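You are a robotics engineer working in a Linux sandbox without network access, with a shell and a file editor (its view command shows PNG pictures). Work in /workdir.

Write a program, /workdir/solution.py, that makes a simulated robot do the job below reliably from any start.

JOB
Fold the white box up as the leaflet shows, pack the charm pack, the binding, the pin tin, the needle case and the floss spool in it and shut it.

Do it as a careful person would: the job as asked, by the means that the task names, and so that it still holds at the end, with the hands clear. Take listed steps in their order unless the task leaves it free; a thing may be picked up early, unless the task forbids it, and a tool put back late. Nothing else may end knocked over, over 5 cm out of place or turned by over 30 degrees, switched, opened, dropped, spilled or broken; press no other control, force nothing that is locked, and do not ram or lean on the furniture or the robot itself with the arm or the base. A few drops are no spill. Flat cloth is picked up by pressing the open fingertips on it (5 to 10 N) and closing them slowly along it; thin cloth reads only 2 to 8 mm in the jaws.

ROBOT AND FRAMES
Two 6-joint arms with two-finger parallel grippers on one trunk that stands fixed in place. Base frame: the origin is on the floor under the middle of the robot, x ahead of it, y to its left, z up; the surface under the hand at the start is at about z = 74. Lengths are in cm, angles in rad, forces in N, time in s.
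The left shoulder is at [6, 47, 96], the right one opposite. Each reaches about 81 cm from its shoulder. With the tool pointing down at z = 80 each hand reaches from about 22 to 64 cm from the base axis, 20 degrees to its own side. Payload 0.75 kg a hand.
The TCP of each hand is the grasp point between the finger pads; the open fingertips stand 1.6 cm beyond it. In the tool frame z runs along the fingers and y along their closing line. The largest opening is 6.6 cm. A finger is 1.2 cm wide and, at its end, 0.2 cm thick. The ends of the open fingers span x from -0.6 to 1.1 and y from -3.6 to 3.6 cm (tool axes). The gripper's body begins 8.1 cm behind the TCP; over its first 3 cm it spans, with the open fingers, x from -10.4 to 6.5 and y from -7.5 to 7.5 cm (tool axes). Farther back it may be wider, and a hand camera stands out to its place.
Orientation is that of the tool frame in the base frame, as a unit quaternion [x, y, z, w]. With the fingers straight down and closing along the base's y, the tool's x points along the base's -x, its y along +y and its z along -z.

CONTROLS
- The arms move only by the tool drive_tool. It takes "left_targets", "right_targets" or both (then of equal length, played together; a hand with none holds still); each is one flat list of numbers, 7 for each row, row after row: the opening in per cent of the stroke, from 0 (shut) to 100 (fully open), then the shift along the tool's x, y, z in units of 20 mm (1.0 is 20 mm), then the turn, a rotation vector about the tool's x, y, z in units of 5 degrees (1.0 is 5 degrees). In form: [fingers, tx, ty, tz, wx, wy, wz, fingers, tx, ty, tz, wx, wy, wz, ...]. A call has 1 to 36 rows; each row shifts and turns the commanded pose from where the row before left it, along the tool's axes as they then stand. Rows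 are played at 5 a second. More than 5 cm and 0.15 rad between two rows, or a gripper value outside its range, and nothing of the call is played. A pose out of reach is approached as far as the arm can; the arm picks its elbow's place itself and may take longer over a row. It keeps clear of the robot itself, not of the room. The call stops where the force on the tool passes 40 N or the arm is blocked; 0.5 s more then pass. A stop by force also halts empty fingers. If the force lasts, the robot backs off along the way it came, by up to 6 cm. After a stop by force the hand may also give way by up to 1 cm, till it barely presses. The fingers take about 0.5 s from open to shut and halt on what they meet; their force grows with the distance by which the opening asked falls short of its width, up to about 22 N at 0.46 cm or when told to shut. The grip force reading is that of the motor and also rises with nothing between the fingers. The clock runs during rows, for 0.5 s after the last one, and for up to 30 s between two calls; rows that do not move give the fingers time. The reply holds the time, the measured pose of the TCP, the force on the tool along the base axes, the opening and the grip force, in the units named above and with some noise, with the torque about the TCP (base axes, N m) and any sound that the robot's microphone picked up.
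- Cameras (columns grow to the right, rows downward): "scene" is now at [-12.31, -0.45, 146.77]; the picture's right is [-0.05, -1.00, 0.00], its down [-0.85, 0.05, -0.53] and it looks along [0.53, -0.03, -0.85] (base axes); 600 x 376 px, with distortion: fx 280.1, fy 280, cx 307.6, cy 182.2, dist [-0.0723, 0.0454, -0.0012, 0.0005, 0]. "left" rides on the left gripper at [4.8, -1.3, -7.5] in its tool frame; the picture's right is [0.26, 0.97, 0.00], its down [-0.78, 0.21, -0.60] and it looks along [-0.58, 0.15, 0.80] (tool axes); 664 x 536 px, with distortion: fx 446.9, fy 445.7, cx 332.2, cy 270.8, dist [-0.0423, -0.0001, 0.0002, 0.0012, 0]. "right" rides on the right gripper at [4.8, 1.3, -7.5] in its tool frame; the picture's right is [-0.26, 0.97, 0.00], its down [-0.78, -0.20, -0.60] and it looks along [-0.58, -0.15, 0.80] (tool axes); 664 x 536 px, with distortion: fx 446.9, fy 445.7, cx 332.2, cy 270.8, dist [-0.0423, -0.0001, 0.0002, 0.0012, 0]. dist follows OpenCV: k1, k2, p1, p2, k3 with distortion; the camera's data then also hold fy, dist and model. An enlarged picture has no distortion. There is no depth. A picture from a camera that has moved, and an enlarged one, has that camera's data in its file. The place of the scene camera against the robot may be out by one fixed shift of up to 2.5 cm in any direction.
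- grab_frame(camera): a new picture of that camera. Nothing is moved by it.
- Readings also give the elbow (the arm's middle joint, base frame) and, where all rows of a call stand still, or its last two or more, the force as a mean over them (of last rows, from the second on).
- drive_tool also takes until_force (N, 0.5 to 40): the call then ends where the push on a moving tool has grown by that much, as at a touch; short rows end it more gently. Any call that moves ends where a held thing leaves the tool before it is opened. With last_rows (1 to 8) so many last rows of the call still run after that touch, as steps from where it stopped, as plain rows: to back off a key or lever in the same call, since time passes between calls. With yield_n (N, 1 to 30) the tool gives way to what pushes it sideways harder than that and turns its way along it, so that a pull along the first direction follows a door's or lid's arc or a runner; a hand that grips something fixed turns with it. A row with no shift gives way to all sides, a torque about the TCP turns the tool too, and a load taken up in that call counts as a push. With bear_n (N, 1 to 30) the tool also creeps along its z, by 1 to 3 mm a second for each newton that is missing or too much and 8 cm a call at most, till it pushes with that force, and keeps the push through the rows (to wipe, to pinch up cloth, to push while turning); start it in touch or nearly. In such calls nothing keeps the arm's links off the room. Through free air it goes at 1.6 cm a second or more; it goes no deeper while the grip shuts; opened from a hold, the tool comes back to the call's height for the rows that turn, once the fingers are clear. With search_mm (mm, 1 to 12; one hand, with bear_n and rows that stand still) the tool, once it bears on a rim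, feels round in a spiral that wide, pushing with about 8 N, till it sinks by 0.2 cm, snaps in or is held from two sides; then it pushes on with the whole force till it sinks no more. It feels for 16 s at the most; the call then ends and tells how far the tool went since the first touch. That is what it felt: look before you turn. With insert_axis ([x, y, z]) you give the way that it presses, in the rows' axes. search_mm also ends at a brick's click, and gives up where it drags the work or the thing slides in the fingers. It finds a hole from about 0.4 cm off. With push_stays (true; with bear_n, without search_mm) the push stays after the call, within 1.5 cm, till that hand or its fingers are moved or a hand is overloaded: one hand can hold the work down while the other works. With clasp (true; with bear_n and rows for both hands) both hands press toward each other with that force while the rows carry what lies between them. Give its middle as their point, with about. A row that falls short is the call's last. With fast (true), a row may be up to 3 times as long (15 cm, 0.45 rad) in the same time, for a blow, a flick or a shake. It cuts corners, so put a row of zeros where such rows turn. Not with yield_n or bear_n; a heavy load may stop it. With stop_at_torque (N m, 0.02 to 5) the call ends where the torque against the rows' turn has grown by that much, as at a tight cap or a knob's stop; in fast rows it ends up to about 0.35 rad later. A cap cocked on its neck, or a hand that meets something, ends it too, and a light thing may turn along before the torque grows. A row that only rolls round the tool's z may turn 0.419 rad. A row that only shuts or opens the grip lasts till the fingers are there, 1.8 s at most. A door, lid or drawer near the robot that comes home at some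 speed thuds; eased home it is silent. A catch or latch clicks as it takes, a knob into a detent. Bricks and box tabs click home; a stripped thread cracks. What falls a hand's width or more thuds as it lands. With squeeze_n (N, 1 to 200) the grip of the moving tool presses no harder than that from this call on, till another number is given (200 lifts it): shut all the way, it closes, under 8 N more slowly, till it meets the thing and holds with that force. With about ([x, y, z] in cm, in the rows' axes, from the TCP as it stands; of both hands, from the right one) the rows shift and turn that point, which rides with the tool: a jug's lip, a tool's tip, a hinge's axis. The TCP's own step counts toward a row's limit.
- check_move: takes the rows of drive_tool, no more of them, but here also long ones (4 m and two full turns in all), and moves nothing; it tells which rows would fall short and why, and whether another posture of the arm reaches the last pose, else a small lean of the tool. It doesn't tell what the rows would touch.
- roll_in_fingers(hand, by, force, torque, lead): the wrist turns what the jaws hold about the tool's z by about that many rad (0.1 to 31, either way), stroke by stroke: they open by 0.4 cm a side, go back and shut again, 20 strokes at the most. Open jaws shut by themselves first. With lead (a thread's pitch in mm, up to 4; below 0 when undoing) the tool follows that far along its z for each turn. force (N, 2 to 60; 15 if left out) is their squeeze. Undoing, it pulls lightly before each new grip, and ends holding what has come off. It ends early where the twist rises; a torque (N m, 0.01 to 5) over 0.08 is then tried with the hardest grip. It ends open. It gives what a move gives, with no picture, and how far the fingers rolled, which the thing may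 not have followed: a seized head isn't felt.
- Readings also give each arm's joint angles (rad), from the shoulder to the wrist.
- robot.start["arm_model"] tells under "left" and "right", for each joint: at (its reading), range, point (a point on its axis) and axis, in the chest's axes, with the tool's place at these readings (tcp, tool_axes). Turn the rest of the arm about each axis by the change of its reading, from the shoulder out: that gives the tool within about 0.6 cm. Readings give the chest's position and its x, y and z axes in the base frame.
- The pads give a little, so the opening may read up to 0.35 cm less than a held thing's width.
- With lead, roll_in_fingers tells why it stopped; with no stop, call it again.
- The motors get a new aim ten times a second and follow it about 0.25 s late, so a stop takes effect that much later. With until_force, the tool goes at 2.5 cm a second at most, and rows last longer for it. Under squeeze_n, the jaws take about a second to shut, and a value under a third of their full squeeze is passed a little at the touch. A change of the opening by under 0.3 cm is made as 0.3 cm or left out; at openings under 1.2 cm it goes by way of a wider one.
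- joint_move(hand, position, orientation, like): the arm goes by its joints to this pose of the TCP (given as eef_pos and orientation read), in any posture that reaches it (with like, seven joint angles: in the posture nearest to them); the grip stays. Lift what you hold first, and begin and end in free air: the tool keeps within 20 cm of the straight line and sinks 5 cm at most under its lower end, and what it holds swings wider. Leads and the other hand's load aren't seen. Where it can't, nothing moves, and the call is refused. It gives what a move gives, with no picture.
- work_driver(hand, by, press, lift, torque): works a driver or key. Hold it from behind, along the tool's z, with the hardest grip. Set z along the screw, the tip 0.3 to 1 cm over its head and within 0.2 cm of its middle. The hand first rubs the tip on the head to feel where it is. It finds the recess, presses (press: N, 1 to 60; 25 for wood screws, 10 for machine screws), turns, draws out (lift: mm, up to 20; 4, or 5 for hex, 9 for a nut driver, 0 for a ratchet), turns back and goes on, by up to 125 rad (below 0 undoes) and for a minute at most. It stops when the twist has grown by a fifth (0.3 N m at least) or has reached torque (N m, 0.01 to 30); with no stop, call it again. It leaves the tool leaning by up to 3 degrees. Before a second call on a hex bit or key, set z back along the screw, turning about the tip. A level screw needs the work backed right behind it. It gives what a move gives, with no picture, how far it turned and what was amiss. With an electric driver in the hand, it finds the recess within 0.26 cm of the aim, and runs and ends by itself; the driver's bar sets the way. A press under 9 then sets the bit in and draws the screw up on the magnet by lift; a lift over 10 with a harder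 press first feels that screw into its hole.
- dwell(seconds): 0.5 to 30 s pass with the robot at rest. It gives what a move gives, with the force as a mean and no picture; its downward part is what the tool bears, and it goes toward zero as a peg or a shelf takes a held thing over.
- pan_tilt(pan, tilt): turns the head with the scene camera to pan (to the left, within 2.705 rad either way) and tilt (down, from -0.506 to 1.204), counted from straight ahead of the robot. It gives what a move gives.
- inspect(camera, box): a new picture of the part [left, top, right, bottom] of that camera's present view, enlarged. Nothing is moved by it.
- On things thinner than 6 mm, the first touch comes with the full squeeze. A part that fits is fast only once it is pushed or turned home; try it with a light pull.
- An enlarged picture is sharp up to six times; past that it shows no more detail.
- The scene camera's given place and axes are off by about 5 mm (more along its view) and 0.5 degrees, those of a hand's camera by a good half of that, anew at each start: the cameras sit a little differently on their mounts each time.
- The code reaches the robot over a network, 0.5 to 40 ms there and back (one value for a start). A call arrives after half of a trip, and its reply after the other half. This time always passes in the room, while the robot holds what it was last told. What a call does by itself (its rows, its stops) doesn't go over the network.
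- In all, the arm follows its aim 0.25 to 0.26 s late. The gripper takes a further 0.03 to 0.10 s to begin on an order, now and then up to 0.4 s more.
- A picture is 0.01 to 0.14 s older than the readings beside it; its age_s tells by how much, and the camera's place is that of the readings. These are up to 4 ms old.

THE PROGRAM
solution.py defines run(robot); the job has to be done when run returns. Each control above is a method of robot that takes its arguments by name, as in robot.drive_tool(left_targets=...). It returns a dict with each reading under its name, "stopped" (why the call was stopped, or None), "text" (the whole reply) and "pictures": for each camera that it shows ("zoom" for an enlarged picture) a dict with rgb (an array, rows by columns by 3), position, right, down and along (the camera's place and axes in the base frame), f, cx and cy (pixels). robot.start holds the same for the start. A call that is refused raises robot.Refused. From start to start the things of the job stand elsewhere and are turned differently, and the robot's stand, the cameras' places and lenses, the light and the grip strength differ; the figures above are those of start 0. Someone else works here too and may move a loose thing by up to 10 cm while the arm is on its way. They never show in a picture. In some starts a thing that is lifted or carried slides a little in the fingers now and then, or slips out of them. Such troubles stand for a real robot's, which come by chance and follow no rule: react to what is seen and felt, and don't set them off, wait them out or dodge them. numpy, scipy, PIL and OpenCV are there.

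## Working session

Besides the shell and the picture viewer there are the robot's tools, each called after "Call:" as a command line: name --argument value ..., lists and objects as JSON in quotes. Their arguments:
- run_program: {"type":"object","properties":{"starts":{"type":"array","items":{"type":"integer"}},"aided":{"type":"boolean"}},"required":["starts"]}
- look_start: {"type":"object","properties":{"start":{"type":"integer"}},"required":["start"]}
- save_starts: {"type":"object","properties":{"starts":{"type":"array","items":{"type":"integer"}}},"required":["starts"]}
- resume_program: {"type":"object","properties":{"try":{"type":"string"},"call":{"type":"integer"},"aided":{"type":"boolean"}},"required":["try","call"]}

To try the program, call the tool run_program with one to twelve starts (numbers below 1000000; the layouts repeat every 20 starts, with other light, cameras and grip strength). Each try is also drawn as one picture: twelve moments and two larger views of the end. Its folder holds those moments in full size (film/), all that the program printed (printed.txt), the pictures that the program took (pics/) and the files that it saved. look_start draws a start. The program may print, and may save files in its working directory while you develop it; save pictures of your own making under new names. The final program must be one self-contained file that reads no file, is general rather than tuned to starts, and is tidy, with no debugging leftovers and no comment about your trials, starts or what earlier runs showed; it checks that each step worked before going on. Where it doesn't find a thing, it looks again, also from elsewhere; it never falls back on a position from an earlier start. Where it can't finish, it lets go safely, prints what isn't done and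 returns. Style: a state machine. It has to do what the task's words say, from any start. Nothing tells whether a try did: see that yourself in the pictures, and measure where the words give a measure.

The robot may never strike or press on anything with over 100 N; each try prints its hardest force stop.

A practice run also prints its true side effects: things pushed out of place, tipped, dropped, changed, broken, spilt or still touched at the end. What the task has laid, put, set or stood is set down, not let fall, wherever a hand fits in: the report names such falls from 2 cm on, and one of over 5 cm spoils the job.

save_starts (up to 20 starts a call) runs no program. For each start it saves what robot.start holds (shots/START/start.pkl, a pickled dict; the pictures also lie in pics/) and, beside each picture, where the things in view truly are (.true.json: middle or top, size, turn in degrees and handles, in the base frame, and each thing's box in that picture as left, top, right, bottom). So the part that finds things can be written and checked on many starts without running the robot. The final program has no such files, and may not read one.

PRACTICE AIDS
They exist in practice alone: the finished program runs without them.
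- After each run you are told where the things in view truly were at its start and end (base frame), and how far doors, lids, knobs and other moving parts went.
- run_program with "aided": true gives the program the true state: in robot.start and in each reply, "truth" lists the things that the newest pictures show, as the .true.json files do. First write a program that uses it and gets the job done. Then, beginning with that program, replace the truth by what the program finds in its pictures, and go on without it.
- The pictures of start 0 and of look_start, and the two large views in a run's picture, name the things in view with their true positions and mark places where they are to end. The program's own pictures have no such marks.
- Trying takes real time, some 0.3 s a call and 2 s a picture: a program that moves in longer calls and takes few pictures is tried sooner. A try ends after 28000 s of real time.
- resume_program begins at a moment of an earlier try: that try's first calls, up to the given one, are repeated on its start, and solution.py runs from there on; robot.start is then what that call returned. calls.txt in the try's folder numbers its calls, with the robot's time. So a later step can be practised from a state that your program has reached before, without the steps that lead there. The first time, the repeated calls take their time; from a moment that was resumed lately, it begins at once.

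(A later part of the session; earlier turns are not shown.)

```bash
cd /workdir; python3 show.py 094_start216 412 432; python3 show.py 094_start219 404 423 | grep swing; python3 show.py 094_start216 | grep "^pack\|^shut" | cut -c1-1500;  python3 show.py 094_start205 | grep "^pack" | cut -c700-1800
```

```text
##### 094_start216
 LOOK 3.3s place=[34.2 12.4 -5.6] err=[1.19 -0.43 -0.61] Bw=35(+0) Fw=90(+0) Iw=100(+3) LB=85(-0) LF=90(+0) Ls=90(-0) LW=81(-2) Lid=14(-1) RB=87(+0) RF=90(+0) Rs=90(+1) R
== set_lid @412
[413] take_hold r p=[-4.6 -9.6 8.7] e=[-0.4 -0.3 -0.7] F=[-3 -13 1] w=3.53 g=0 | box[33. 12.8 -4.4] 
[414] take_hold r p=[-2.4 -9.3 2.8] e=[0.6 -0. 0.3] F=[1 1 3] w=3.53 g=0 | 
[415] take_hold r p=[-3.2 -9.3 2.3] e=[-0.2 0. -0.2] F=[1 2 4] w=3.53 g=0 | 
[416] take_hold r p=[-3.1 -9.5 2.4] e=[-0.1 -0.2 -0.1] F=[-3 -7 0] w=0.84 g=33 | Iw=98 
[417] hold_front r p=[-3.2 -9.4 2.2] e=[-0. 0.1 -0.2] F=[4 12 6] w=0.84 g=33 | 
[418] swing_lid l p=[-0. 24.7 14.7] e=[-0. -0.2 0.] F=[1 0 3] w=6.57 g=0 | 
[419] swing_lid l p=[0. 23. 14.7] e=[0. 0. 0.] F=[8 1 -2] w=6.57 g=0 | 
[420] swing_lid l p=[0.1 -0.9 20.5] e=[0.1 0.1 -0.5] F=[-6 6 0] w=6.57 g=0 | Bw=87 Lid=30 
[421] swing_lid l p=[0.1 -0.5 19.3] e=[0.1 0.1 -0.4] F=[-6 5 0] w=3.91 g=0 | Lid=33 Tk=63 
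[422] let_go r p=[-4. -9.2 5.5] e=[-0.2 0.3 -0.2] F=[4 14 -3] w=2.51 g=0 | box[33. 12.6 -4.] Iw=97 Tk=65 
[423] swing_lid r p=[-3.8 -19.3 7.7] e=[0.2 -0.1 0.1] F=[2 10 -2] w=2.51 g=0 | 
[424] swing_lid r p=[2.2 -38.5 28.] e=[-0.4 -0.2 0.] F=[-1 1 -4] w=2.51 g=0 | 
[425] swing_lid l p=[1.7 -6.6 15.7] e=[1.7 1.2 6.9] F=[6 -7 5] w=3.72 g=3 STOP in row 13 (left hand): the force on the tool passed its limit at 41 N (the reading | box[34
[426] swing_lid dwell | 
[427] swing_lid l p=[1.7 -6.9 15.5] e=[1.7 -12. -5.3] F=[0 -1 4] w=3.76 g=4 STOP in row 5 (left hand): the force on the tool passed its limit at 40 N (the readings | box[
[428] swing_lid l p=[1.8 -0.7 23.2] e=[0. 0.1 -0.4] F=[7 -8 2] w=6.61 g=0 | box[34.1 9.6 -5.] LB=88 Bw=69 Lid=28 Tk=62 
[429] inspect_lid r p=[2.5 -38.5 27.4] e=[-0.1 -0.2 -0.6] F=[-5 -5 -3] w=2.51 g=0 | Ls=89 
 LOOK 2.8s place=[35.3 9.3 -6.3] err=[1.2 -0.32 -1.35] Bw=41(+1) Fw=90(+0) Iw=100(+2) LB=85(+1) LF=90(+0) Ls=88(-1) LW=81(+4) Lid=19(-0) RB=87(+0) RF=90(+0) Rs=90(+1) RW=
== set_lid @431
[432] take_hold r p=[-4.2 -9.3 9.3] e=[0. -0. -0.1] F=[-3 -11 0] w=3.5 g=0 | 
[409] swing_lid l p=[-0.1 24.9 14.8] e=[-0.1 -0.1 0.1] F=[0 2 5] w=6.57 g=0 | Bw=27 Lid=21 Tk=122 
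[410] swing_lid l p=[0. 22.8 14.5] e=[0. -0.3 -0.1] F=[8 2 -3] w=6.57 g=0 | Bw=28 Lid=17 Tk=65 
[411] swing_lid l p=[-0.1 23.1 14.6] e=[-0.1 0.1 -0.1] F=[8 0 -3] w=6.57 g=0 | 
[412] swing_lid l p=[0.3 -0.7 20.8] e=[0.3 0.3 -0.2] F=[-7 5 0] w=6.57 g=0 | Bw=87 Lid=33 
[413] swing_lid l p=[0.3 -0.3 19.5] e=[0.3 0.2 -0.2] F=[-6 5 -1] w=3.82 g=0 | Bw=88 
[415] swing_lid r p=[-3.4 -19.3 7.5] e=[0. 0. 0.2] F=[4 11 -3] w=2.53 g=0 | 
[416] swing_lid r p=[2.7 -39. 28.] e=[-0. -0.1 0.] F=[-1 -1 -5] w=2.53 g=0 | 
[417] swing_lid l p=[0.4 -7.6 8.5] e=[0.4 0.2 -0.2] F=[-8 11 1] w=3.8 g=0 | box[34.4 13.3 -6.] Bw=90 Lid=74 LW=88 RW=87 Tk=70 
[418] swing_lid dwell | Bw=91 Tk=69 
[419] swing_lid l p=[0.3 5.3 20.6] e=[0.3 0.2 -0.2] F=[8 -4 -1] w=3.8 g=0 | box[34.2 14. -6.3] Bw=61 Lid=51 Tk=65 
[420] swing_lid l p=[0.4 11.4 28.5] e=[0.1 0.1 -0.1] F=[1 0 -5] w=6.59 g=0 | Bw=50 Lid=44 
pack: @514 Bw40(+19) Lid21(+27) E1.1,0.3,-1.2 mv Bw40(+13) Ls88(-5) Lid21(+38) Rs89(+6) E1.7,-0.2,-1.4 [charm[ 19.1 -20. ] bindi[ 14.6 -28. ] pin t[  9.1 -20.5] needl[  0.2 -22.6] floss[  4.9 -29.2]] [score 0.75 foot [ 51.42 -10.1   74.8 ] bearing -86 lean 24] @542 [charm[-3.6  2.6] bindi[ 14.6 -28. ] pin t[  9.1 -20.5] needl[  0.2 -22.6] floss[  4.9 -29.2]] [score 1.00 foot [ 46.37 -17.48  74.8 ] bearing 0 lean 32] @559 [charm[-3.7  2.7] bindi[3.4 2.6] pin t[  8.5 -20.5] needl[ -0.4 -22.6] floss[  4.2 -29.2]] [score 0.96 foot [41.53 -9.25 74.93] bearing 0 lean 8] @576 Ls89(+0) Rs89(+0) E1.2,-0.2,-1.2 [charm[-3.3  2.7] bindi[3.8 2.6] pin t[-4.5 -2.9] needl[  0.  -22.6] floss[  4.7 -29.2]] [score 0.99 foot [ 32.5 -10.5  75.1] bearing -7 lean 18] @594 [charm[-3.3  3. ] bindi[3.7 2.7] pin t[-4.4 -2.9] needl[ 5.4 -3.4] floss[  3.8 -29.1]] [score 1.00 foot [ 36.92 -17.69  74.89] bearing 0 lean 10] @611 [charm[-3.3  2.9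] bindi[3.7 2.7] pin t[-4.4 -2.9] needl[ 5.4 -3.4] floss[ 0.4 -4. ]]
shut: @615 !622F [over] [caged] [backed] [short 0.50 tips [-0.  -5.5  9.5] [-0.  -8.8  7.5]] [short 0.02 tips [-0.1 -5.5  9.4] [-0.1 -8.3  7.3]] [lowered [-0.  -5.8  8. ] [-0.  -8.3  5.7]] [[ 0.1 -5.7  7.1] [ 0.1 -8.5  5.6]] [[ 0.  -5.9  6.4] [ 0.  -9.   5.7]] [[ 0.1 -5.8  6.2] [  0.1 -11.5   5.7]] [[-0.1 -5.8  4.9] [ -0.1 -11.8   4.3]] [pressed [-0.1 -6.5  3.7]] Bw0(+93)^24 Lid16(+68)^44 E1.1,-0.5,-1.1
6] floss[  4.9 -27.2]] [score 1.00 foot [ 37.64 -15.3   75.07] bearing 0 lean 10] @531 [charm[-3.9  2.5] bindi[3.7 2.3] pin t[-4.7 -3.5] needl[ 5.  -3.4]] @541 [charm[-3.9  2.5] bindi[3.7 2.3] pin t[-4.7 -3.5] needl[ 5.1 -3.6]] @551 [charm[-3.9  2.5] bindi[3.7 2. ] pin t[-4.7 -3.5] needl[ 5.1 -3.6]] @561 [charm[-3.9  2.5] bindi[3.7 2.3] pin t[-4.7 -3.5] needl[ 5.  -3.4]]
```

```bash
cd /workdir && ls && wc -l src/*.py
```

```text
__pycache__
build.py
design.py
dev.py
devvis.py
ed.py
fake.py
fallback_080.py
final.py
fits4.pkl
flat.py
fold.py
geo.py
job.py
kin.py
last.sh
lib.py
lib2.py
lib3.py
mont.py
pics
replay.py
runs
sag.py
short.py
shots
show.py
solution.py
src
src_072
src_079
src_083
src_093
start0
t.py
t2.py
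t3.py
t4.py
t_col.py
t_find.py
t_fr.py
t_fr2.py
t_it.py
t_it2.py
t_look.py
trk.pkl
trk.py
trk2.py
v
vis.py
  179 src/a_base.py
  192 src/b_sight.py
  213 src/c_arm.py
  137 src/d_rig.py
  286 src/e_fold.py
  177 src/f_lid.py
  160 src/g_pack.py
  239 src/h_job.py
 1583 total
```

```bash
cd /workdir && cat src/a_base.py src/b_sight.py
```

```text
"""Folds the white mailer box, packs the quilting kit into it and shuts the lid.

Lengths are in cm, forces in N and angles in degrees (joint angles in rad). Moves are planned in the
box frame: its origin lies on the table under the middle of the floor panel, U points to the right
side wall, V to the lid. Hand poses are those of the point between the fingertips.
"""
from collections import namedtuple

import cv2
import numpy as np
from scipy.ndimage import map_coordinates
from scipy.optimize import least_squares
from scipy.spatial.transform import Rotation

TABLE = 74.0
U, V, UP = np.eye(3)


class Trouble(Exception):
    """A step could not be done."""


def cosd(angle):
    return np.cos(np.radians(angle))


def sind(angle):
    return np.sin(np.radians(angle))


def vec(*parts):
    return np.array(parts, float)


def unit(a):
    return a / np.maximum(np.linalg.norm(a, axis=-1, keepdims=True), 1e-9)


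def spin(rotvec):
    """Rotation matrix of a rotation vector in rad."""
    return cv2.Rodrigues(np.asarray(rotvec, float))[0]


def turn(axis, angle):
    return spin(np.radians(angle) * axis)


def rotvec(matrix):
    return Rotation.from_matrix(matrix).as_rotvec()


def steps(first, last, size):
    """Values after 'first' up to 'last', at most 'size' apart."""
    return np.linspace(first, last, int(np.ceil(abs(last - first) / size - 1e-9) or 1) + 1)[1:]


# ---------------------------------------------------------------- the box

HALF_CARD = 0.15
Panel = namedtuple('Panel', 'parent hinge out corners cut')


def blank():
    """The panels of the flat blank. 'cut' tells which sides of the outline are cut and not creased."""
    def both_halves(half):
        return half + [(-u, v) for u, v in reversed(half)]

    table = {
        'floor': (None, 0, V, both_halves([(9.15, -9.66), (9.15, 9.66)]), '0000'),
        'front': ('floor', 9.66, -V, both_halves([(9.25, -14.45), (9.25, -9.66)]), '1010'),
        'top': ('front', 14.45, -V, both_halves([(8.9, -15.12), (8.9, -14.45)]), '1010'),
        'inner': ('top', 15.12, -V, both_halves([(8.55, -19.6), (8.86, -15.12)]), '1011'),
        'back': ('floor', 9.66, V, both_halves([(9.15, 9.66), (9.15, 14.46)]), '1010'),
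        'lid': ('back', 14.46, V, both_halves([(8.58, 14.46), (8.58, 32.6)]), '0000'),
        'tuck': ('lid', 32.6, V, both_halves([(8.15, 32.6), (7.0, 36.5)]), '1110'),
    }
    for side, s in (('left', -1), ('right', 1)):
        for name, parent, hinge, out, corners, cut in (
                ('side', 'floor', 9.15, s * U, [(9.15, -9.3), (13.95, -9.3), (13.95, 9.3), (9.15, 9.3)], '0100'),
                ('front ear', side + ' side', 9.3, -V,
                 [(9.45, -9.3), (9.45, -15.2), (12.7, -15.2), (13.75, -13.2), (13.75, -9.3)], '11110'),
                ('back ear', side + ' side', 9.3, V,
                 [(9.45, 9.3), (13.75, 9.3), (13.75, 12.85), (12.7, 14.78), (9.45, 14.78)], '01111'),
                ('wing', 'lid', 8.58, s * U,
                 [(8.58, 15.05), (10.1, 15.7), (11.2, 16.85), (12.65, 19.2), (12.65, 30.35), (8.58, 31.97)], '111110')):
            table[f'{side} {name}'] = (parent, hinge, out, [(s * u, v) for u, v in corners], cut)
    for s in (-1, 1):
        table[f'tab {s}'] = ('inner', 19.6, -V, [(s * u, v) for u, v in (
            (3.2, -19.6), (3.35, -19.88), (6.55, -19.88), (6.7, -19.6))], '1110')
    return {name: Panel(parent, hinge * out + HALF_CARD * UP, out, np.array(corners, float), cut)
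            for name, (parent, hinge, out, corners, cut) in table.items()}


PANELS = blank()
CREASES = [name for name, panel in PANELS.items() if panel.parent and not name.startswith('tab')]


def outlines():
    """Points along all panel outlines, and the half planes that bound each panel."""
    points, bounds = [], np.zeros((len(PANELS), 6, 3))
    for k, panel in enumerate(PANELS.values()):
        for i, (a, b) in enumerate(zip(panel.corners, np.roll(panel.corners, -1, 0))):
            length, along = np.linalg.norm(b - a), unit(b - a)
            out = vec(along[1], -along[0])
            out *= np.sign(out @ (a - panel.corners.mean(0)))
            bounds[k, i] = *out, -out @ a
            if length > 1:
                points += [(*(a + along * s), HALF_CARD, *out, 0, k, panel.cut[i] == '1')
                           for s in np.linspace(0.3, length - 0.3, int(length / 0.5))]
    points = np.array(points)
    return points[:, :3], points[:, 3:6], points[:, 6].astype(int), points[:, 7] > 0, bounds


RIM, RIM_OUT, RIM_PANEL, RIM_CUT, BOUNDS = outlines()


class Box:
    """The place of the box on the table (x, y, yaw) and the angles of its creases."""

    def __init__(self, place, angles=()):
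        self.place = np.array(place, float)
        self.angle = {**dict.fromkeys(CREASES, 0.0), **dict(angles)}

    @property
    def origin(self):
        return vec(*self.place[:2], TABLE)

    @property
    def axes(self):
        return turn(UP, self.place[2])

    def bent(self, angles):
        return Box(self.place, {**self.angle, **angles})

    def outside(self, p):
        return self.origin + np.asarray(p, float) @ self.axes.T

    def inside(self, p):
        return (p - self.origin) @ self.axes

    def frames(self):
        """Turn and shift that take each panel from the flat blank to the base frame."""
        done = {None: (self.axes, self.origin)}
        for name, panel in PANELS.items():
            R, t = done[panel.parent]
            fold = turn(vec(panel.out[1], -panel.out[0], 0), self.angle.get(name, 0.0))
            done[name] = R @ fold, t + R @ (panel.hinge - fold @ panel.hinge)
        return (np.array([done[name][i] for name in PANELS]) for i in (0, 1))

    def rim(self):
        R, t = self.frames()
        return np.einsum('nij,nj->ni', R[RIM_PANEL], RIM) + t[RIM_PANEL]

    def rim_seen(self, eye):
        """The rim points that show as an edge from 'eye': index, shift to that edge, and a vector that
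        points outward across it and is as long as the edge looks."""
        R, t = self.frames()
        points = self.rim()
        out, face = np.einsum('nij,nj->ni', R[RIM_PANEL], RIM_OUT), R[RIM_PANEL, :, 2]
        sight, along = unit(points - eye), np.cross(out, face)
        face = -face * np.sign((face * sight).sum(1))[:, None]
        across = unit(np.cross(sight, along))
        across *= np.sign((across * out).sum(1))[:, None]
        shift = HALF_CARD * RIM_CUT[:, None] * face
        start = np.einsum('kj,kji->ki', eye - t, R)[:, None]

        def first_hit(targets):
            ray = (targets - eye) @ R
            reach = (HALF_CARD - start[..., 2]) / (ray[..., 2] + 1e-9)
            hit = start[..., :2] + reach[..., None] * ray[..., :2]
            within = (hit @ BOUNDS[..., :2].transpose(0, 2, 1) + BOUNDS[:, None, :, 2]).max(2) <= 0
            within[RIM_PANEL, np.arange(len(RIM))] = False
            return np.where(within & (reach > 0), reach, np.inf).min(0)

        clear = first_hit(points + shift) > 1 - 0.45 / np.linalg.norm(points - eye, axis=1)
        against_table = np.isinf(first_hit(points + shift + 0.25 * across))
        cut_shows = RIM_CUT & ((out * sight).sum(1) < -0.3)
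        index = np.flatnonzero(clear & (against_table | cut_shows))
        return index, shift[index], (across * np.linalg.norm(np.cross(sight, along), axis=1)[:, None])[index]


# ---------------------------------------------------------------- seeing

class View:
    """A picture, its camera, and the steps from white card to something darker in it."""
    DIRECTIONS = 12

    def __init__(self, picture):
        self.rgb = picture['rgb']
        self.eye = np.array(picture['position'], float)
        self.axes = Rotation.from_matrix(np.array([picture[k] for k in ('right', 'down', 'along')]).T).as_matrix()
        self.focal = vec(picture['f'], picture.get('fy', picture['f']))
        self.centre = vec(picture['cx'], picture['cy'])
        self.distortion = picture.get('dist', np.zeros(5))
        self.size = np.array(self.rgb.shape[1::-1])
        red, _, blue = cv2.split(cv2.GaussianBlur(self.rgb.astype(np.float32), (0, 0), 0.8))
        level = np.percentile(blue, 95)
        dark = cv2.morphologyEx((red < 0.38 * np.percentile(red, 95)).astype(np.uint8), cv2.MORPH_OPEN, np.ones((9, 9)))
        self.hidden = cv2.dilate(dark, np.ones((7, 7))) > 0
        white = np.maximum(cv2.dilate(blue, np.ones((5, 5))), 0.6 * level)
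        self.fall = [-cv2.Sobel(blue, cv2.CV_32F, *order) / 8 / white * ~self.hidden for order in ((1, 0), (0, 1))]
        self.maps = {}

    def project(self, points, camera=None):
        eye, axes = camera or (self.eye, self.axes)
        local = (points - eye) @ axes
        depth = np.maximum(local[..., 2], 0.5 * np.hypot(local[..., 0], local[..., 1]))
        x, y = local[..., 0] / depth, local[..., 1] / depth
        k1, k2, p1, p2, k3 = self.distortion
        r2 = x * x + y * y
        k = 1 + r2 * (k1 + r2 * (k2 + r2 * k3))
        return self.centre + self.focal * np.stack(
            [x * k + 2 * p1 * x * y + p2 * (r2 + 2 * x * x), y * k + p1 * (r2 + 2 * y * y) + 2 * p2 * x * y], -1)

    def edge_normals(self, points, across):
        """Directions in the picture that cross the edges at these points outward."""
        pixels = self.project(points)
        along = unit(self.project(points + 0.05 * unit(np.cross(across, points - self.eye))) - pixels)
        normals = along[:, ::-1] * [1, -1]
        return normals * np.sign(((self.project(points + 0.05 * across) - pixels) * normals).sum(1))[:, None]

    def shows(self, pixels):
        index = np.clip(np.rint(pixels), 0, self.size - 1).astype(int)
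        return ((pixels > 3) & (pixels < self.size - 4)).all(-1) & ~self.hidden[index[..., 1], index[..., 0]]

    @staticmethod
    def strength(along, aside):
        return np.clip((along - 0.02) / 0.035, 0, 1) * (np.abs(aside) < 0.6 * along)

    def support(self, pixels, normals, slack):
        """How well an edge with these normals shows within 'slack' of these pixels, from 0 to 1."""
        if slack not in self.maps:
            gx, gy = self.fall
            size = 2 * slack + 1
            self.maps[slack] = np.array([
                cv2.blur(cv2.dilate(self.strength(gx * cosd(a) + gy * sind(a), gx * sind(a) - gy * cosd(a))
                                    .astype(np.float32), np.ones((size, size))), (size, size))
                for a in np.arange(self.DIRECTIONS) * 360 / self.DIRECTIONS])
        index = np.clip(np.rint(pixels), 0, self.size - 1).astype(int)
        way = np.rint(np.arctan2(normals[..., 1], normals[..., 0]) / (2 * np.pi) * self.DIRECTIONS).astype(int)
        return np.where(self.shows(pixels), self.maps[slack][way % self.DIRECTIONS, index[..., 1], index[..., 0]], 0.2)

    def nearest(self, pixels, normals, radius):
        """The edges nearest to these pixels along their normals, and where one was found."""
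        offsets = np.arange(-radius - 1, radius + 1.1, 0.5)
        line = pixels[:, None] + offsets[:, None] * normals[:, None]
        gx, gy = (map_coordinates(g, [line[..., 1], line[..., 0]], order=1) for g in self.fall)
        along = gx * normals[:, :1] + gy * normals[:, 1:]
        score = self.strength(along, gx * normals[:, 1:] - gy * normals[:, :1])[:, 2:-2]
        before, here, after = along[:, :-4], along[:, 2:-2], along[:, 4:]
        peak = (here >= along[:, 1:-3]) & (here >= along[:, 3:-1])
        best = (score * peak * (1 - 0.6 * np.abs(offsets[2:-2]) / radius)).argmax(1)
        at = np.arange(len(best)), best
        bend = np.minimum(before[at] - 2 * here[at] + after[at], -1e-6)
        offset = offsets[2:-2][best] + np.clip(0.5 * (before[at] - after[at]) / bend, -0.5, 0.5)
        return pixels + offset[:, None] * normals, (score * peak)[at] * self.shows(pixels) > 0.3


def edges_of(box, view):
    """Index, shift, place and picture normal of the rim points that should show in this view."""
    index, shift, across = box.rim_seen(view.eye)
    points = box.rim()[index] + shift
    return index, shift, points, view.edge_normals(points, across)


def agreement(box, view, radius=2):
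    """The share of the expected edges that the picture shows, and their number."""
    _, _, points, normals = edges_of(box, view)
    pixels = view.project(points)
    found = view.nearest(pixels, normals, radius)[1].sum()
    return found / max(view.shows(pixels).sum(), 30), found


def search_place(box, view, reach, swing, step):
    """The box at the place within 'reach' and 'swing' where its edges suit the picture best."""
    _, _, points, normals = edges_of(box, view)
    keep = np.linalg.norm(view.project(points) - view.size / 2, axis=1) < view.size[0]
    points, normals = (a[keep][::1 + keep.sum() // 250] for a in (points, normals))
    if not len(points):
        return box
    middle = points.mean(0)
    slack = int(np.ceil(0.7 * step * view.focal[0] / np.median(np.linalg.norm(points - view.eye, axis=1))))
    turn_step = np.degrees(step / np.sqrt(((points - middle) ** 2).sum(1).mean()))
    grid = steps(-reach - step, reach, step)
    shifts = np.array([(x, y, 0) for x in grid for y in grid])
    best = -1, box
    for yaw in steps(-swing - turn_step, swing, turn_step):
        R = turn(UP, yaw)
        pixels = view.project((middle + (points - middle) @ R.T) + shifts[:, None])
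        score = view.support(pixels, normals @ R[:2, :2], slack).mean(1)
        if score.max() > best[0]:
            origin = middle + R @ (box.origin - middle) + shifts[score.argmax()]
            best = score.max(), Box((*origin[:2], box.place[2] + yaw), box.angle)
    return best[1]


def likeliest(boxes, view):
    """The one of these boxes that suits the picture best."""
    def score(box):
        index, shift, across = box.rim_seen(view.eye)
        points = box.rim()[index] + shift
        support = view.support(view.project(points), view.edge_normals(points, across), 1)
        return (support - 0.35) @ np.linalg.norm(across, axis=1)

    return max(boxes, key=score)


def fit_edges(view, model, spread, radii):
    """Gauss-Newton fit to the picture's edges. model(x) gives a function from x to pixels, and their normals."""
    x = np.zeros(len(spread))
    for radius in radii:
        place, normals = model(x)
        pixels = place(x)
        found, good = view.nearest(pixels, normals, radius)
        slope = np.array([((place(x + 0.01 * d) - pixels) * normals).sum(1) / 0.01 for d in np.diag(spread)]).T
        miss, now, change = ((pixels - found) * normals).sum(1), x / spread, np.zeros(len(x))
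        for _ in range(4):
            weight = good / (1 + ((miss + slope @ change) / (0.4 * radius)) ** 2) ** 2 / (0.5 * radius) ** 2
            change = -np.linalg.solve(slope.T @ (slope * weight[:, None]) + np.eye(len(x)),
                                      slope.T @ (weight * miss) + now)
        x = x + change * spread
    return x


def fit_box(box, view, doubt):
    """Refines place and crease angles; 'doubt' holds the spread of the angles that may have changed."""
    def varied(x):
        return Box(box.place + x[:3], {**box.angle, **{c: box.angle[c] + d for c, d in zip(doubt, x[3:])}})

    def model(x):
        index, shift, _, normals = edges_of(varied(x), view)
        return lambda y: view.project(varied(y).rim()[index] + shift), normals

    return varied(fit_edges(view, model, vec(1, 1, 3, *doubt.values()), (6, 4, 3, 2)))


def track(box, view, windows):
    """Fits a box that lies about right; the creases in 'windows' may be anywhere between their limits."""
    doubt = {'left side': 2, 'right side': 2, **dict.fromkeys(windows, 8)}
    for _ in range(2):
        for crease, (low, high) in windows.items():
            box = likeliest([box.bent({crease: angle}) for angle in steps(low - 2.5, high, 2.5)], view)
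        starts = [Box(box.place + box.axes @ shift, box.angle) for shift in 0.7 * np.array([U, -U, V, -V, 0 * U])]
        if 'lid' in windows:
            starts += [box.bent({'back': box.angle['back'] + d, 'lid': box.angle['lid'] - d}) for d in (-10, 10)]
        box = likeliest([fit_box(start, view, doubt) for start in starts], view)
        box = box.bent({crease: np.clip(box.angle[crease], low - 6, high + 6) for crease, (low, high) in windows.items()})
    return box


def displaced(camera, x):
    return camera[0] + x[:3], spin(x[3:]) @ camera[1]


def fit_camera(box, view, spread, radii):
    """Moves the view's camera to where the box's edges suit its picture."""
    start = view.eye, view.axes

    def model(x):
        view.eye, view.axes = displaced(start, x)
        _, _, points, normals = edges_of(box, view)
        return lambda y: view.project(points, displaced(start, y)), normals

    view.eye, view.axes = displaced(start, fit_edges(view, model, np.repeat(spread, 3), radii))


def align_camera(box, view):
    """Like fit_camera, for a camera that may be centimetres and degrees from where it is thought to be."""
    seen = search_place(box, view, 5.0, 8, 0.6)
    view.eye, view.axes = box.outside(seen.inside(view.eye)), box.axes @ seen.axes.T @ view.axes
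    fit_camera(box, view, (1.5, 0.06), (24, 16, 10, 6, 4, 3))
```

```bash
cd /workdir && cat src/c_arm.py src/d_rig.py
```

```text
# ---------------------------------------------------------------- the arms

JOINTS = [0, 1, 3, 4, 5, 6]
STIFFNESS = vec(4300, 26500, 22700, 1000, 3700, 1040)  # of the joints, in N cm per rad
PLAY = np.radians([0.25, 0.55, 0.46, 0.2, 0.13, 0.32])  # by which friction keeps them behind their command
OPEN = 6.6
TIP = 1.6

# A pose to go to, the opening of the fingers, and the (force, point) pairs with which the hand is to push there.
Aim = namedtuple('Aim', 'p R width pushes', defaults=(None, ()))


def grip_axes(closing, pointing):
    """Tool axes with the fingers closing along one direction and pointing about along the other."""
    y = unit(closing)
    z = unit(pointing - (pointing @ y) * y)
    return np.array([np.cross(y, z), y, z]).T


def upright(yaw, lean=0, toward=0):
    """Tool axes with the camera looking to the bearing 'yaw' and the fingers leaning to the bearing 'toward'."""
    return turn(vec(sind(toward), -cosd(toward), 0), lean) @ turn(UP, yaw) @ np.diag([-1, 1, -1])


class Arm:
    """Kinematics from the joints to the point between the fingertips."""

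    def __init__(self, model, chest):
        self.home, points, axes, self.limits = (np.array(model[k], float)[JOINTS]
                                                for k in ('at', 'point', 'axis', 'range'))
        self.points, self.axes = points + chest, unit(axes)
        self.limits[5] = -9, 9
        self.tool = Rotation.from_matrix(np.transpose(model['tool_axes'])).as_matrix()
        self.tip = np.add(model['tcp'], chest) + TIP * self.tool[:, 2]

    def forward(self, q):
        """Place, axes and Jacobian of the tool."""
        R, t, points, axes = np.eye(3), np.zeros(3), [], []
        for point, axis, angle in zip(self.points, self.axes, q - self.home):
            points.append(R @ point + t)
            axes.append(R @ axis)
            R = R @ spin(angle * axis)
            t = points[-1] - R @ point
        tip = R @ self.tip + t
        return tip, R @ self.tool, np.vstack([np.cross(axes, tip - points).T, np.transpose(axes)])

    def solve(self, p, R, q):
        """Joint angles near q for that pose, and by how much they miss it."""
        weight = np.repeat([1, 20], 3)
        for _ in range(60):
            p_now, R_now, jacobian = self.forward(q)
            miss = np.r_[p - p_now, rotvec(R @ R_now.T)] * weight
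            if np.linalg.norm(miss) < 1e-3:
                break
            jacobian = jacobian * weight[:, None]
            change = np.linalg.solve(jacobian.T @ jacobian + 0.5 * np.eye(6), jacobian.T @ miss)
            q = np.clip(q + change / max(1, np.abs(change).max() / 0.3), *self.limits.T)
        return q, np.linalg.norm(miss)

    def shifted(self, p, R, q, change):
        """The pose p, R after the joints have changed from q by that much."""
        (p0, R0, _), (p1, R1, _) = self.forward(q), self.forward(q + change)
        return p + p1 - p0, R1 @ R0.T @ R


class Hand:
    """Moves one hand in the box frame, allowing for the offsets, the give and the friction of its joints."""

    def __init__(self, rig, name):
        self.rig, self.name = rig, name
        self.arm = Arm(rig.last['arm_model'][name], np.array(rig.last['chest position']))
        self.offsets, self.mount, self.lag = np.zeros((3, 6))
        self.opening = min(self.width, OPEN)
        self.take_stock()

    def read(self, key):
        return np.array(self.rig.last[f'{self.name}_{key}'], float)

    @property
    def q(self):
        return self.read('joint angles')[JOINTS]

    @property
    def width(self):
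        return float(self.read('gripper_width'))

    @property
    def force(self):
        return self.read('contact_force') @ self.rig.box.axes

    def pose_read(self):
        R = Rotation.from_quat(self.read('orientation')).as_matrix()
        return self.read('eef_pos') + TIP * R[:, 2], R

    def pose_in_base(self):
        return self.arm.shifted(*self.pose_read(), self.q, self.offsets)

    def pose(self):
        p, R = self.pose_in_base()
        return self.rig.box.inside(p), self.rig.box.axes.T @ R

    def fingertip(self, toward):
        """The tip of the finger that stands on that side."""
        p, R = self.pose()
        return p + np.sign(R[:, 1] @ toward) * R[:, 1] * self.width / 2

    def take_stock(self):
        """Plans on from where the hand has got to."""
        self.command = self.arm.shifted(*self.pose_read(), self.q, PLAY * self.lag)
        self.goal = *self.pose_in_base(), np.zeros(6)
        self.joints = self.arm.solve(*self.goal[:2], self.q + self.offsets)[0]

    def in_base(self, aim):
        box = self.rig.box
        wrench = sum((np.r_[box.axes @ f, box.axes @ np.cross(at - aim.p, f)] for f, at in aim.pushes), np.zeros(6))
        return box.outside(aim.p), box.axes @ aim.R, wrench

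    def between(self, start, end, step):
        """Poses and wrenches from one goal to the next, turning the way round that the wrist allows."""
        (p0, R0, f0), (p1, R1, f1) = start, end
        swing = np.cross(R0[:, 2], R1[:, 2])
        swing = unit(swing) * np.arctan2(np.linalg.norm(swing), R0[:, 2] @ R1[:, 2])
        twist = rotvec((spin(swing) @ R0).T @ R1)[2]

        def at(t):
            return p0 + (p1 - p0) * t, spin(swing * t) @ R0 @ spin(twist * t * UP), f0 + (f1 - f0) * t

        if abs(twist) > 0.3:
            q = self.joints
            for t in steps(0, 1, 0.17):
                q = self.arm.solve(*at(t)[:2], q)[0]
            twist -= 2 * np.pi * np.sign(twist) * (abs(q[5]) > np.pi)
        rows = max(np.linalg.norm(p1 - p0) / step, np.hypot(np.linalg.norm(swing), twist) / 0.11, 1)
        return [at(t) for t in steps(0, 1, 1 / rows)]

    def rows(self, way, step):
        rows = []
        for aim in way:
            if aim.width is not None:
                self.opening = np.clip(aim.width, 0, OPEN)
            goal = self.in_base(aim)
            for p, R, wrench in self.between(self.goal, goal, step):
                q = self.arm.solve(p, R, self.joints)[0]
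                self.lag, self.joints = np.clip(self.lag + np.degrees(q - self.joints) / 0.12, -1, 1), q
                give = self.arm.forward(q)[2].T @ wrench / STIFFNESS
                (p0, R0), (p, R) = self.command, self.arm.shifted(p, R, q, PLAY * self.lag + give - self.offsets)
                shift, swing = p - p0 - TIP * (R - R0)[:, 2], rotvec(R0.T @ R)
                n = int(max(np.linalg.norm(shift) / 4.9, np.linalg.norm(swing) / 0.148)) + 1
                rows += [(self.opening / OPEN * 100, *(shift @ R0 @ spin(swing * i / n) / (2 * n)),
                          *(np.degrees(swing) / (5 * n))) for i in range(n)]
                self.command = p, R
            self.goal = goal
        return rows

    def go(self, *way, step=2.5, **options):
        """Follows the aims; tells whether it got through without a stop."""
        return self.rig.drive({self: way}, step, **options)

    def fly(self, *way, **options):
        """Like go, for a way that ends in free air."""
        through = self.go(*way, step=3.2, **options)
        self.take_stock()
        return through

    def settle(self, *way, **options):
        """Like fly, and corrects what is left of the way."""
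        through = self.fly(*way, **options)
        for _ in range(2):
            p, R = self.pose()
            if through and np.abs(np.r_[way[-1].p - p, 10 * rotvec(way[-1].R @ R.T)]).max() > 0.25:
                through = self.fly(way[-1])
        return through

    def visit(self, x, y, height, R=None, width=None, **options):
        """Flies to a pose given in the base frame; upright as it is turned, if no axes are given."""
        if R is None:
            ahead = -self.pose_in_base()[1][:, 0]
            R = upright(np.degrees(np.arctan2(ahead[1], ahead[0])))
        box = self.rig.box
        return self.fly(Aim(box.inside(vec(x, y, TABLE + height)), box.axes.T @ R, width), **options)

    def reaches(self, aim):
        return self.arm.solve(*self.in_base(aim)[:2], self.q)[1] < 0.05

    def roll_room(self, way):
        """How far the wrist's roll stays from its limits along that way, in rad."""
        q, rolls = self.q, []
        for aim in way:
            q = self.arm.solve(*self.in_base(aim)[:2], q)[0]
            rolls.append(q[5])
        rolls = np.unwrap(rolls)
        return np.pi - np.abs(rolls - 2 * np.pi * np.round((rolls.max() + rolls.min()) / (4 * np.pi))).max()

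    def best_way_round(self, plan):
        """+1 or -1: the way round of the hand for which plan(way round) leaves the wrist more room."""
        return max((1, -1), key=lambda flip: self.roll_room(plan(flip)))

    def camera(self, sight, errors=None):
        """Where the hand's camera truly was at that sight, given joint offsets and mount errors."""
        offsets, mount = (self.offsets, self.mount) if errors is None else errors.reshape(2, 6)
        q, (p, R), (eye, axes) = sight
        eye, axes = displaced(((eye - p) @ R, R.T @ axes), mount)
        p, R = self.arm.shifted(p, R, q, offsets)
        return p + R @ eye, R @ axes

    def look(self):
        """A view from the hand's camera, and the sight: the joint angles, tool pose and camera as read."""
        view = View(self.rig.call('grab_frame', camera=self.name)['pictures'][self.name])
        sight = self.q, self.pose_read(), (view.eye, view.axes)
        view.eye, view.axes = self.camera(sight)
        return view, sight


# ---------------------------------------------------------------- the robot and what it knows

LOOKOUT = {'left': (36, 32, 30), 'right': (33, -26, 28)}  # where a hand is out of the scene camera's way

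# Poses from which the hands' cameras see the table in front of the left arm, in as unlike postures as they work in.
SIGHTS = {
    'left': [(33, 25, 19, upright(0)), (35, 20, 10, upright(60)), (42, 11, 10, upright(90, 25, -90)),
             (33, 16, 10, upright(0, 25, 0)), (45, 30, 14, upright(-90, 25, 90)), (43, 42, 11, upright(-90, 15, 0)),
             (51, 26, 10, upright(-140))],
    'right': [(30, -2, 19, upright(60)), (35, 3, 11, upright(90, 10, 60)), (40, 14, 10, upright(90, 45, 70)),
              (30, 12, 10, upright(0, 40, 70)), (28, 2, 10, upright(40, 5, 70))]}


class Rig:
    """The robot with its hands and cameras, and the box as last seen."""

    def __init__(self, robot):
        self.robot, self.last = robot, robot.start
        self.box = Box((43, 21, 0))
        self.left, self.right = Hand(self, 'left'), Hand(self, 'right')
        self.scene, self.scene_error = None, np.zeros(6)
        self.clicks = 0

    def call(self, control, **arguments):
        reply = getattr(self.robot, control)(**arguments)
        if 'left_eef_pos' in reply:
            self.last = reply
        self.clicks += reply['text'].count('click')
        return reply

    def drive(self, ways, step=2.5, **options):
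        """Moves the hands along their ways together; tells whether they got through without a stop."""
        rows = {hand: hand.rows(way, step) for hand, way in ways.items()}
        count = max(map(len, rows.values()))
        for own in rows.values():
            own += [(own[-1][0], 0, 0, 0, 0, 0, 0)] * (count - len(own))
        for i in range(0, count, 36):
            targets = {hand.name + '_targets': np.ravel(own[i:i + 36]).tolist() for hand, own in rows.items()}
            if self.call('drive_tool', **targets, **options)['stopped']:
                for hand in ways:
                    hand.lag = np.zeros(6)
                    hand.take_stock()
                return False
        return True

    def wait(self, seconds):
        self.call('dwell', seconds=seconds)

    def park(self, hand):
        for _ in range(3):
            if hand.visit(*LOOKOUT[hand.name]):
                return
            p, R = hand.pose()
            hand.fly(Aim(p + np.clip(20 - p[2], 1, 8) * UP, R, OPEN))

    def find_blank(self, pan):
        """Turns the head to the table and searches it for the flat blank; tells whether it was found."""
        self.call('pan_tilt', pan=pan, tilt=0.97)
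        self.scene = View(self.call('grab_frame', camera='scene')['pictures']['scene'])
        view = self.zoom(self.box.rim(), 13)
        self.box = fit_box(search_place(self.box, view, 13, 40, 1.2), view, {})
        return self.align_scene()

    def align_scene(self):
        """Takes the scene camera's error from a view of the flat blank; tells whether the blank showed well."""
        view = self.zoom(self.box.rim(), 5)
        align_camera(self.box, view)
        fit_camera(self.box, view, (1, 0.01), (3, 2))
        if agreement(self.box, view)[0] < 0.7:
            return False
        self.scene_error = np.r_[view.eye - self.scene.eye, rotvec(view.axes @ self.scene.axes.T)]
        return True

    def zoom(self, points, margin):
        """An enlarged view of the scene camera that shows these points."""
        around = (points[:, None] + margin * np.array([U, -U, V, -V])).reshape(-1, 3)
        pixels = self.scene.project(around, displaced((self.scene.eye, self.scene.axes), self.scene_error))
        low, high, size = pixels.min(0), pixels.max(0), self.scene.size
        half = size / 2 * np.clip(((high - low) / size).max(), 1 / 6, 1)
        middle = np.clip((low + high) / 2, half, size - half)
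        reply = self.call('inspect', camera='scene', box=np.r_[middle - half, middle + half].astype(int).tolist())
        view = View(reply['pictures']['zoom'])
        view.eye, view.axes = displaced((view.eye, view.axes), self.scene_error)
        return view

    def look(self, *cases):
        """Measures the box anew. Each case that may have come about holds the limits of the angles of the creases
        that were worked on."""
        sagging = {c: self.box.angle[c] + vec(-6, 6) for c in ('back', 'lid') if self.box.angle['back'] > 15}
        cases = [{**sagging, **case} for case in cases or [{}]]
        boxes = [self.box.bent({c: np.mean(limits) for c, limits in case.items()}) for case in cases]
        for reach, swing, step in ((3, 9, 0.5), (13, 40, 1.2)):
            view = self.zoom(np.vstack([box.rim() for box in (self.box, *boxes)]), reach + 0.5)
            seen = [search_place(box, view, reach, swing, step) for box in boxes]
            if step > 1:
                seen = [fit_box(box, view, dict.fromkeys(case, 30)) for box, case in zip(seen, cases)]
                view = self.zoom(np.vstack([box.rim() for box in seen]), 3.5)
            seen = likeliest([track(box, view, case) for box, case in zip(seen, cases)], view)
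            if agreement(seen, view)[0] > 0.55:
                self.box = seen
                return
        raise Trouble('the box is not to be seen')

    def calibrate(self):
        """Finds the errors of the joints and cameras from sights of the flat blank; tells whether that worked."""
        before, sights = self.box.place, []
        for hand in (self.left, self.right):
            for pose in SIGHTS[hand.name]:
                hand.visit(*pose)
                view, sight = hand.look()
                align_camera(self.box, view)
                share, count = agreement(self.box, view)
                if share > 0.6 and count > 50:
                    index, shift, points, normals = edges_of(self.box, view)
                    pixels, good = view.nearest(view.project(points), normals, 2)
                    sights.append((hand, sight, view, *(a[good] for a in (index, shift, pixels, normals))))
            self.park(hand)
        self.look()
        if np.abs((self.box.place - before) / [1, 1, 3]).max() > 0.5 or any(
                sum(sight[0] is hand for sight in sights) < 3 for hand in (self.left, self.right)):
            return False
        spread = np.r_[2, 2, 3, 2 * ([0.04] * 6 + [0.25] * 3 + [0.005] * 3)]

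        def misses(x):
            rim, errors = Box(before + x[:3]).rim(), {self.left: x[3:15], self.right: x[15:]}
            return np.concatenate([x / spread] + [
                ((view.project(rim[index] + shift, hand.camera(sight, errors[hand])) - pixels) * normals).sum(1) / 10
                for hand, sight, view, index, shift, pixels, normals in sights])

        x = least_squares(misses, np.zeros(len(spread)), x_scale=spread, loss='soft_l1', max_nfev=15).x
        self.box = Box(before + x[:3])
        for hand, errors in ((self.left, x[3:15]), (self.right, x[15:])):
            hand.offsets, hand.mount = errors.reshape(2, 6)
            hand.take_stock()
        return self.align_scene()
```

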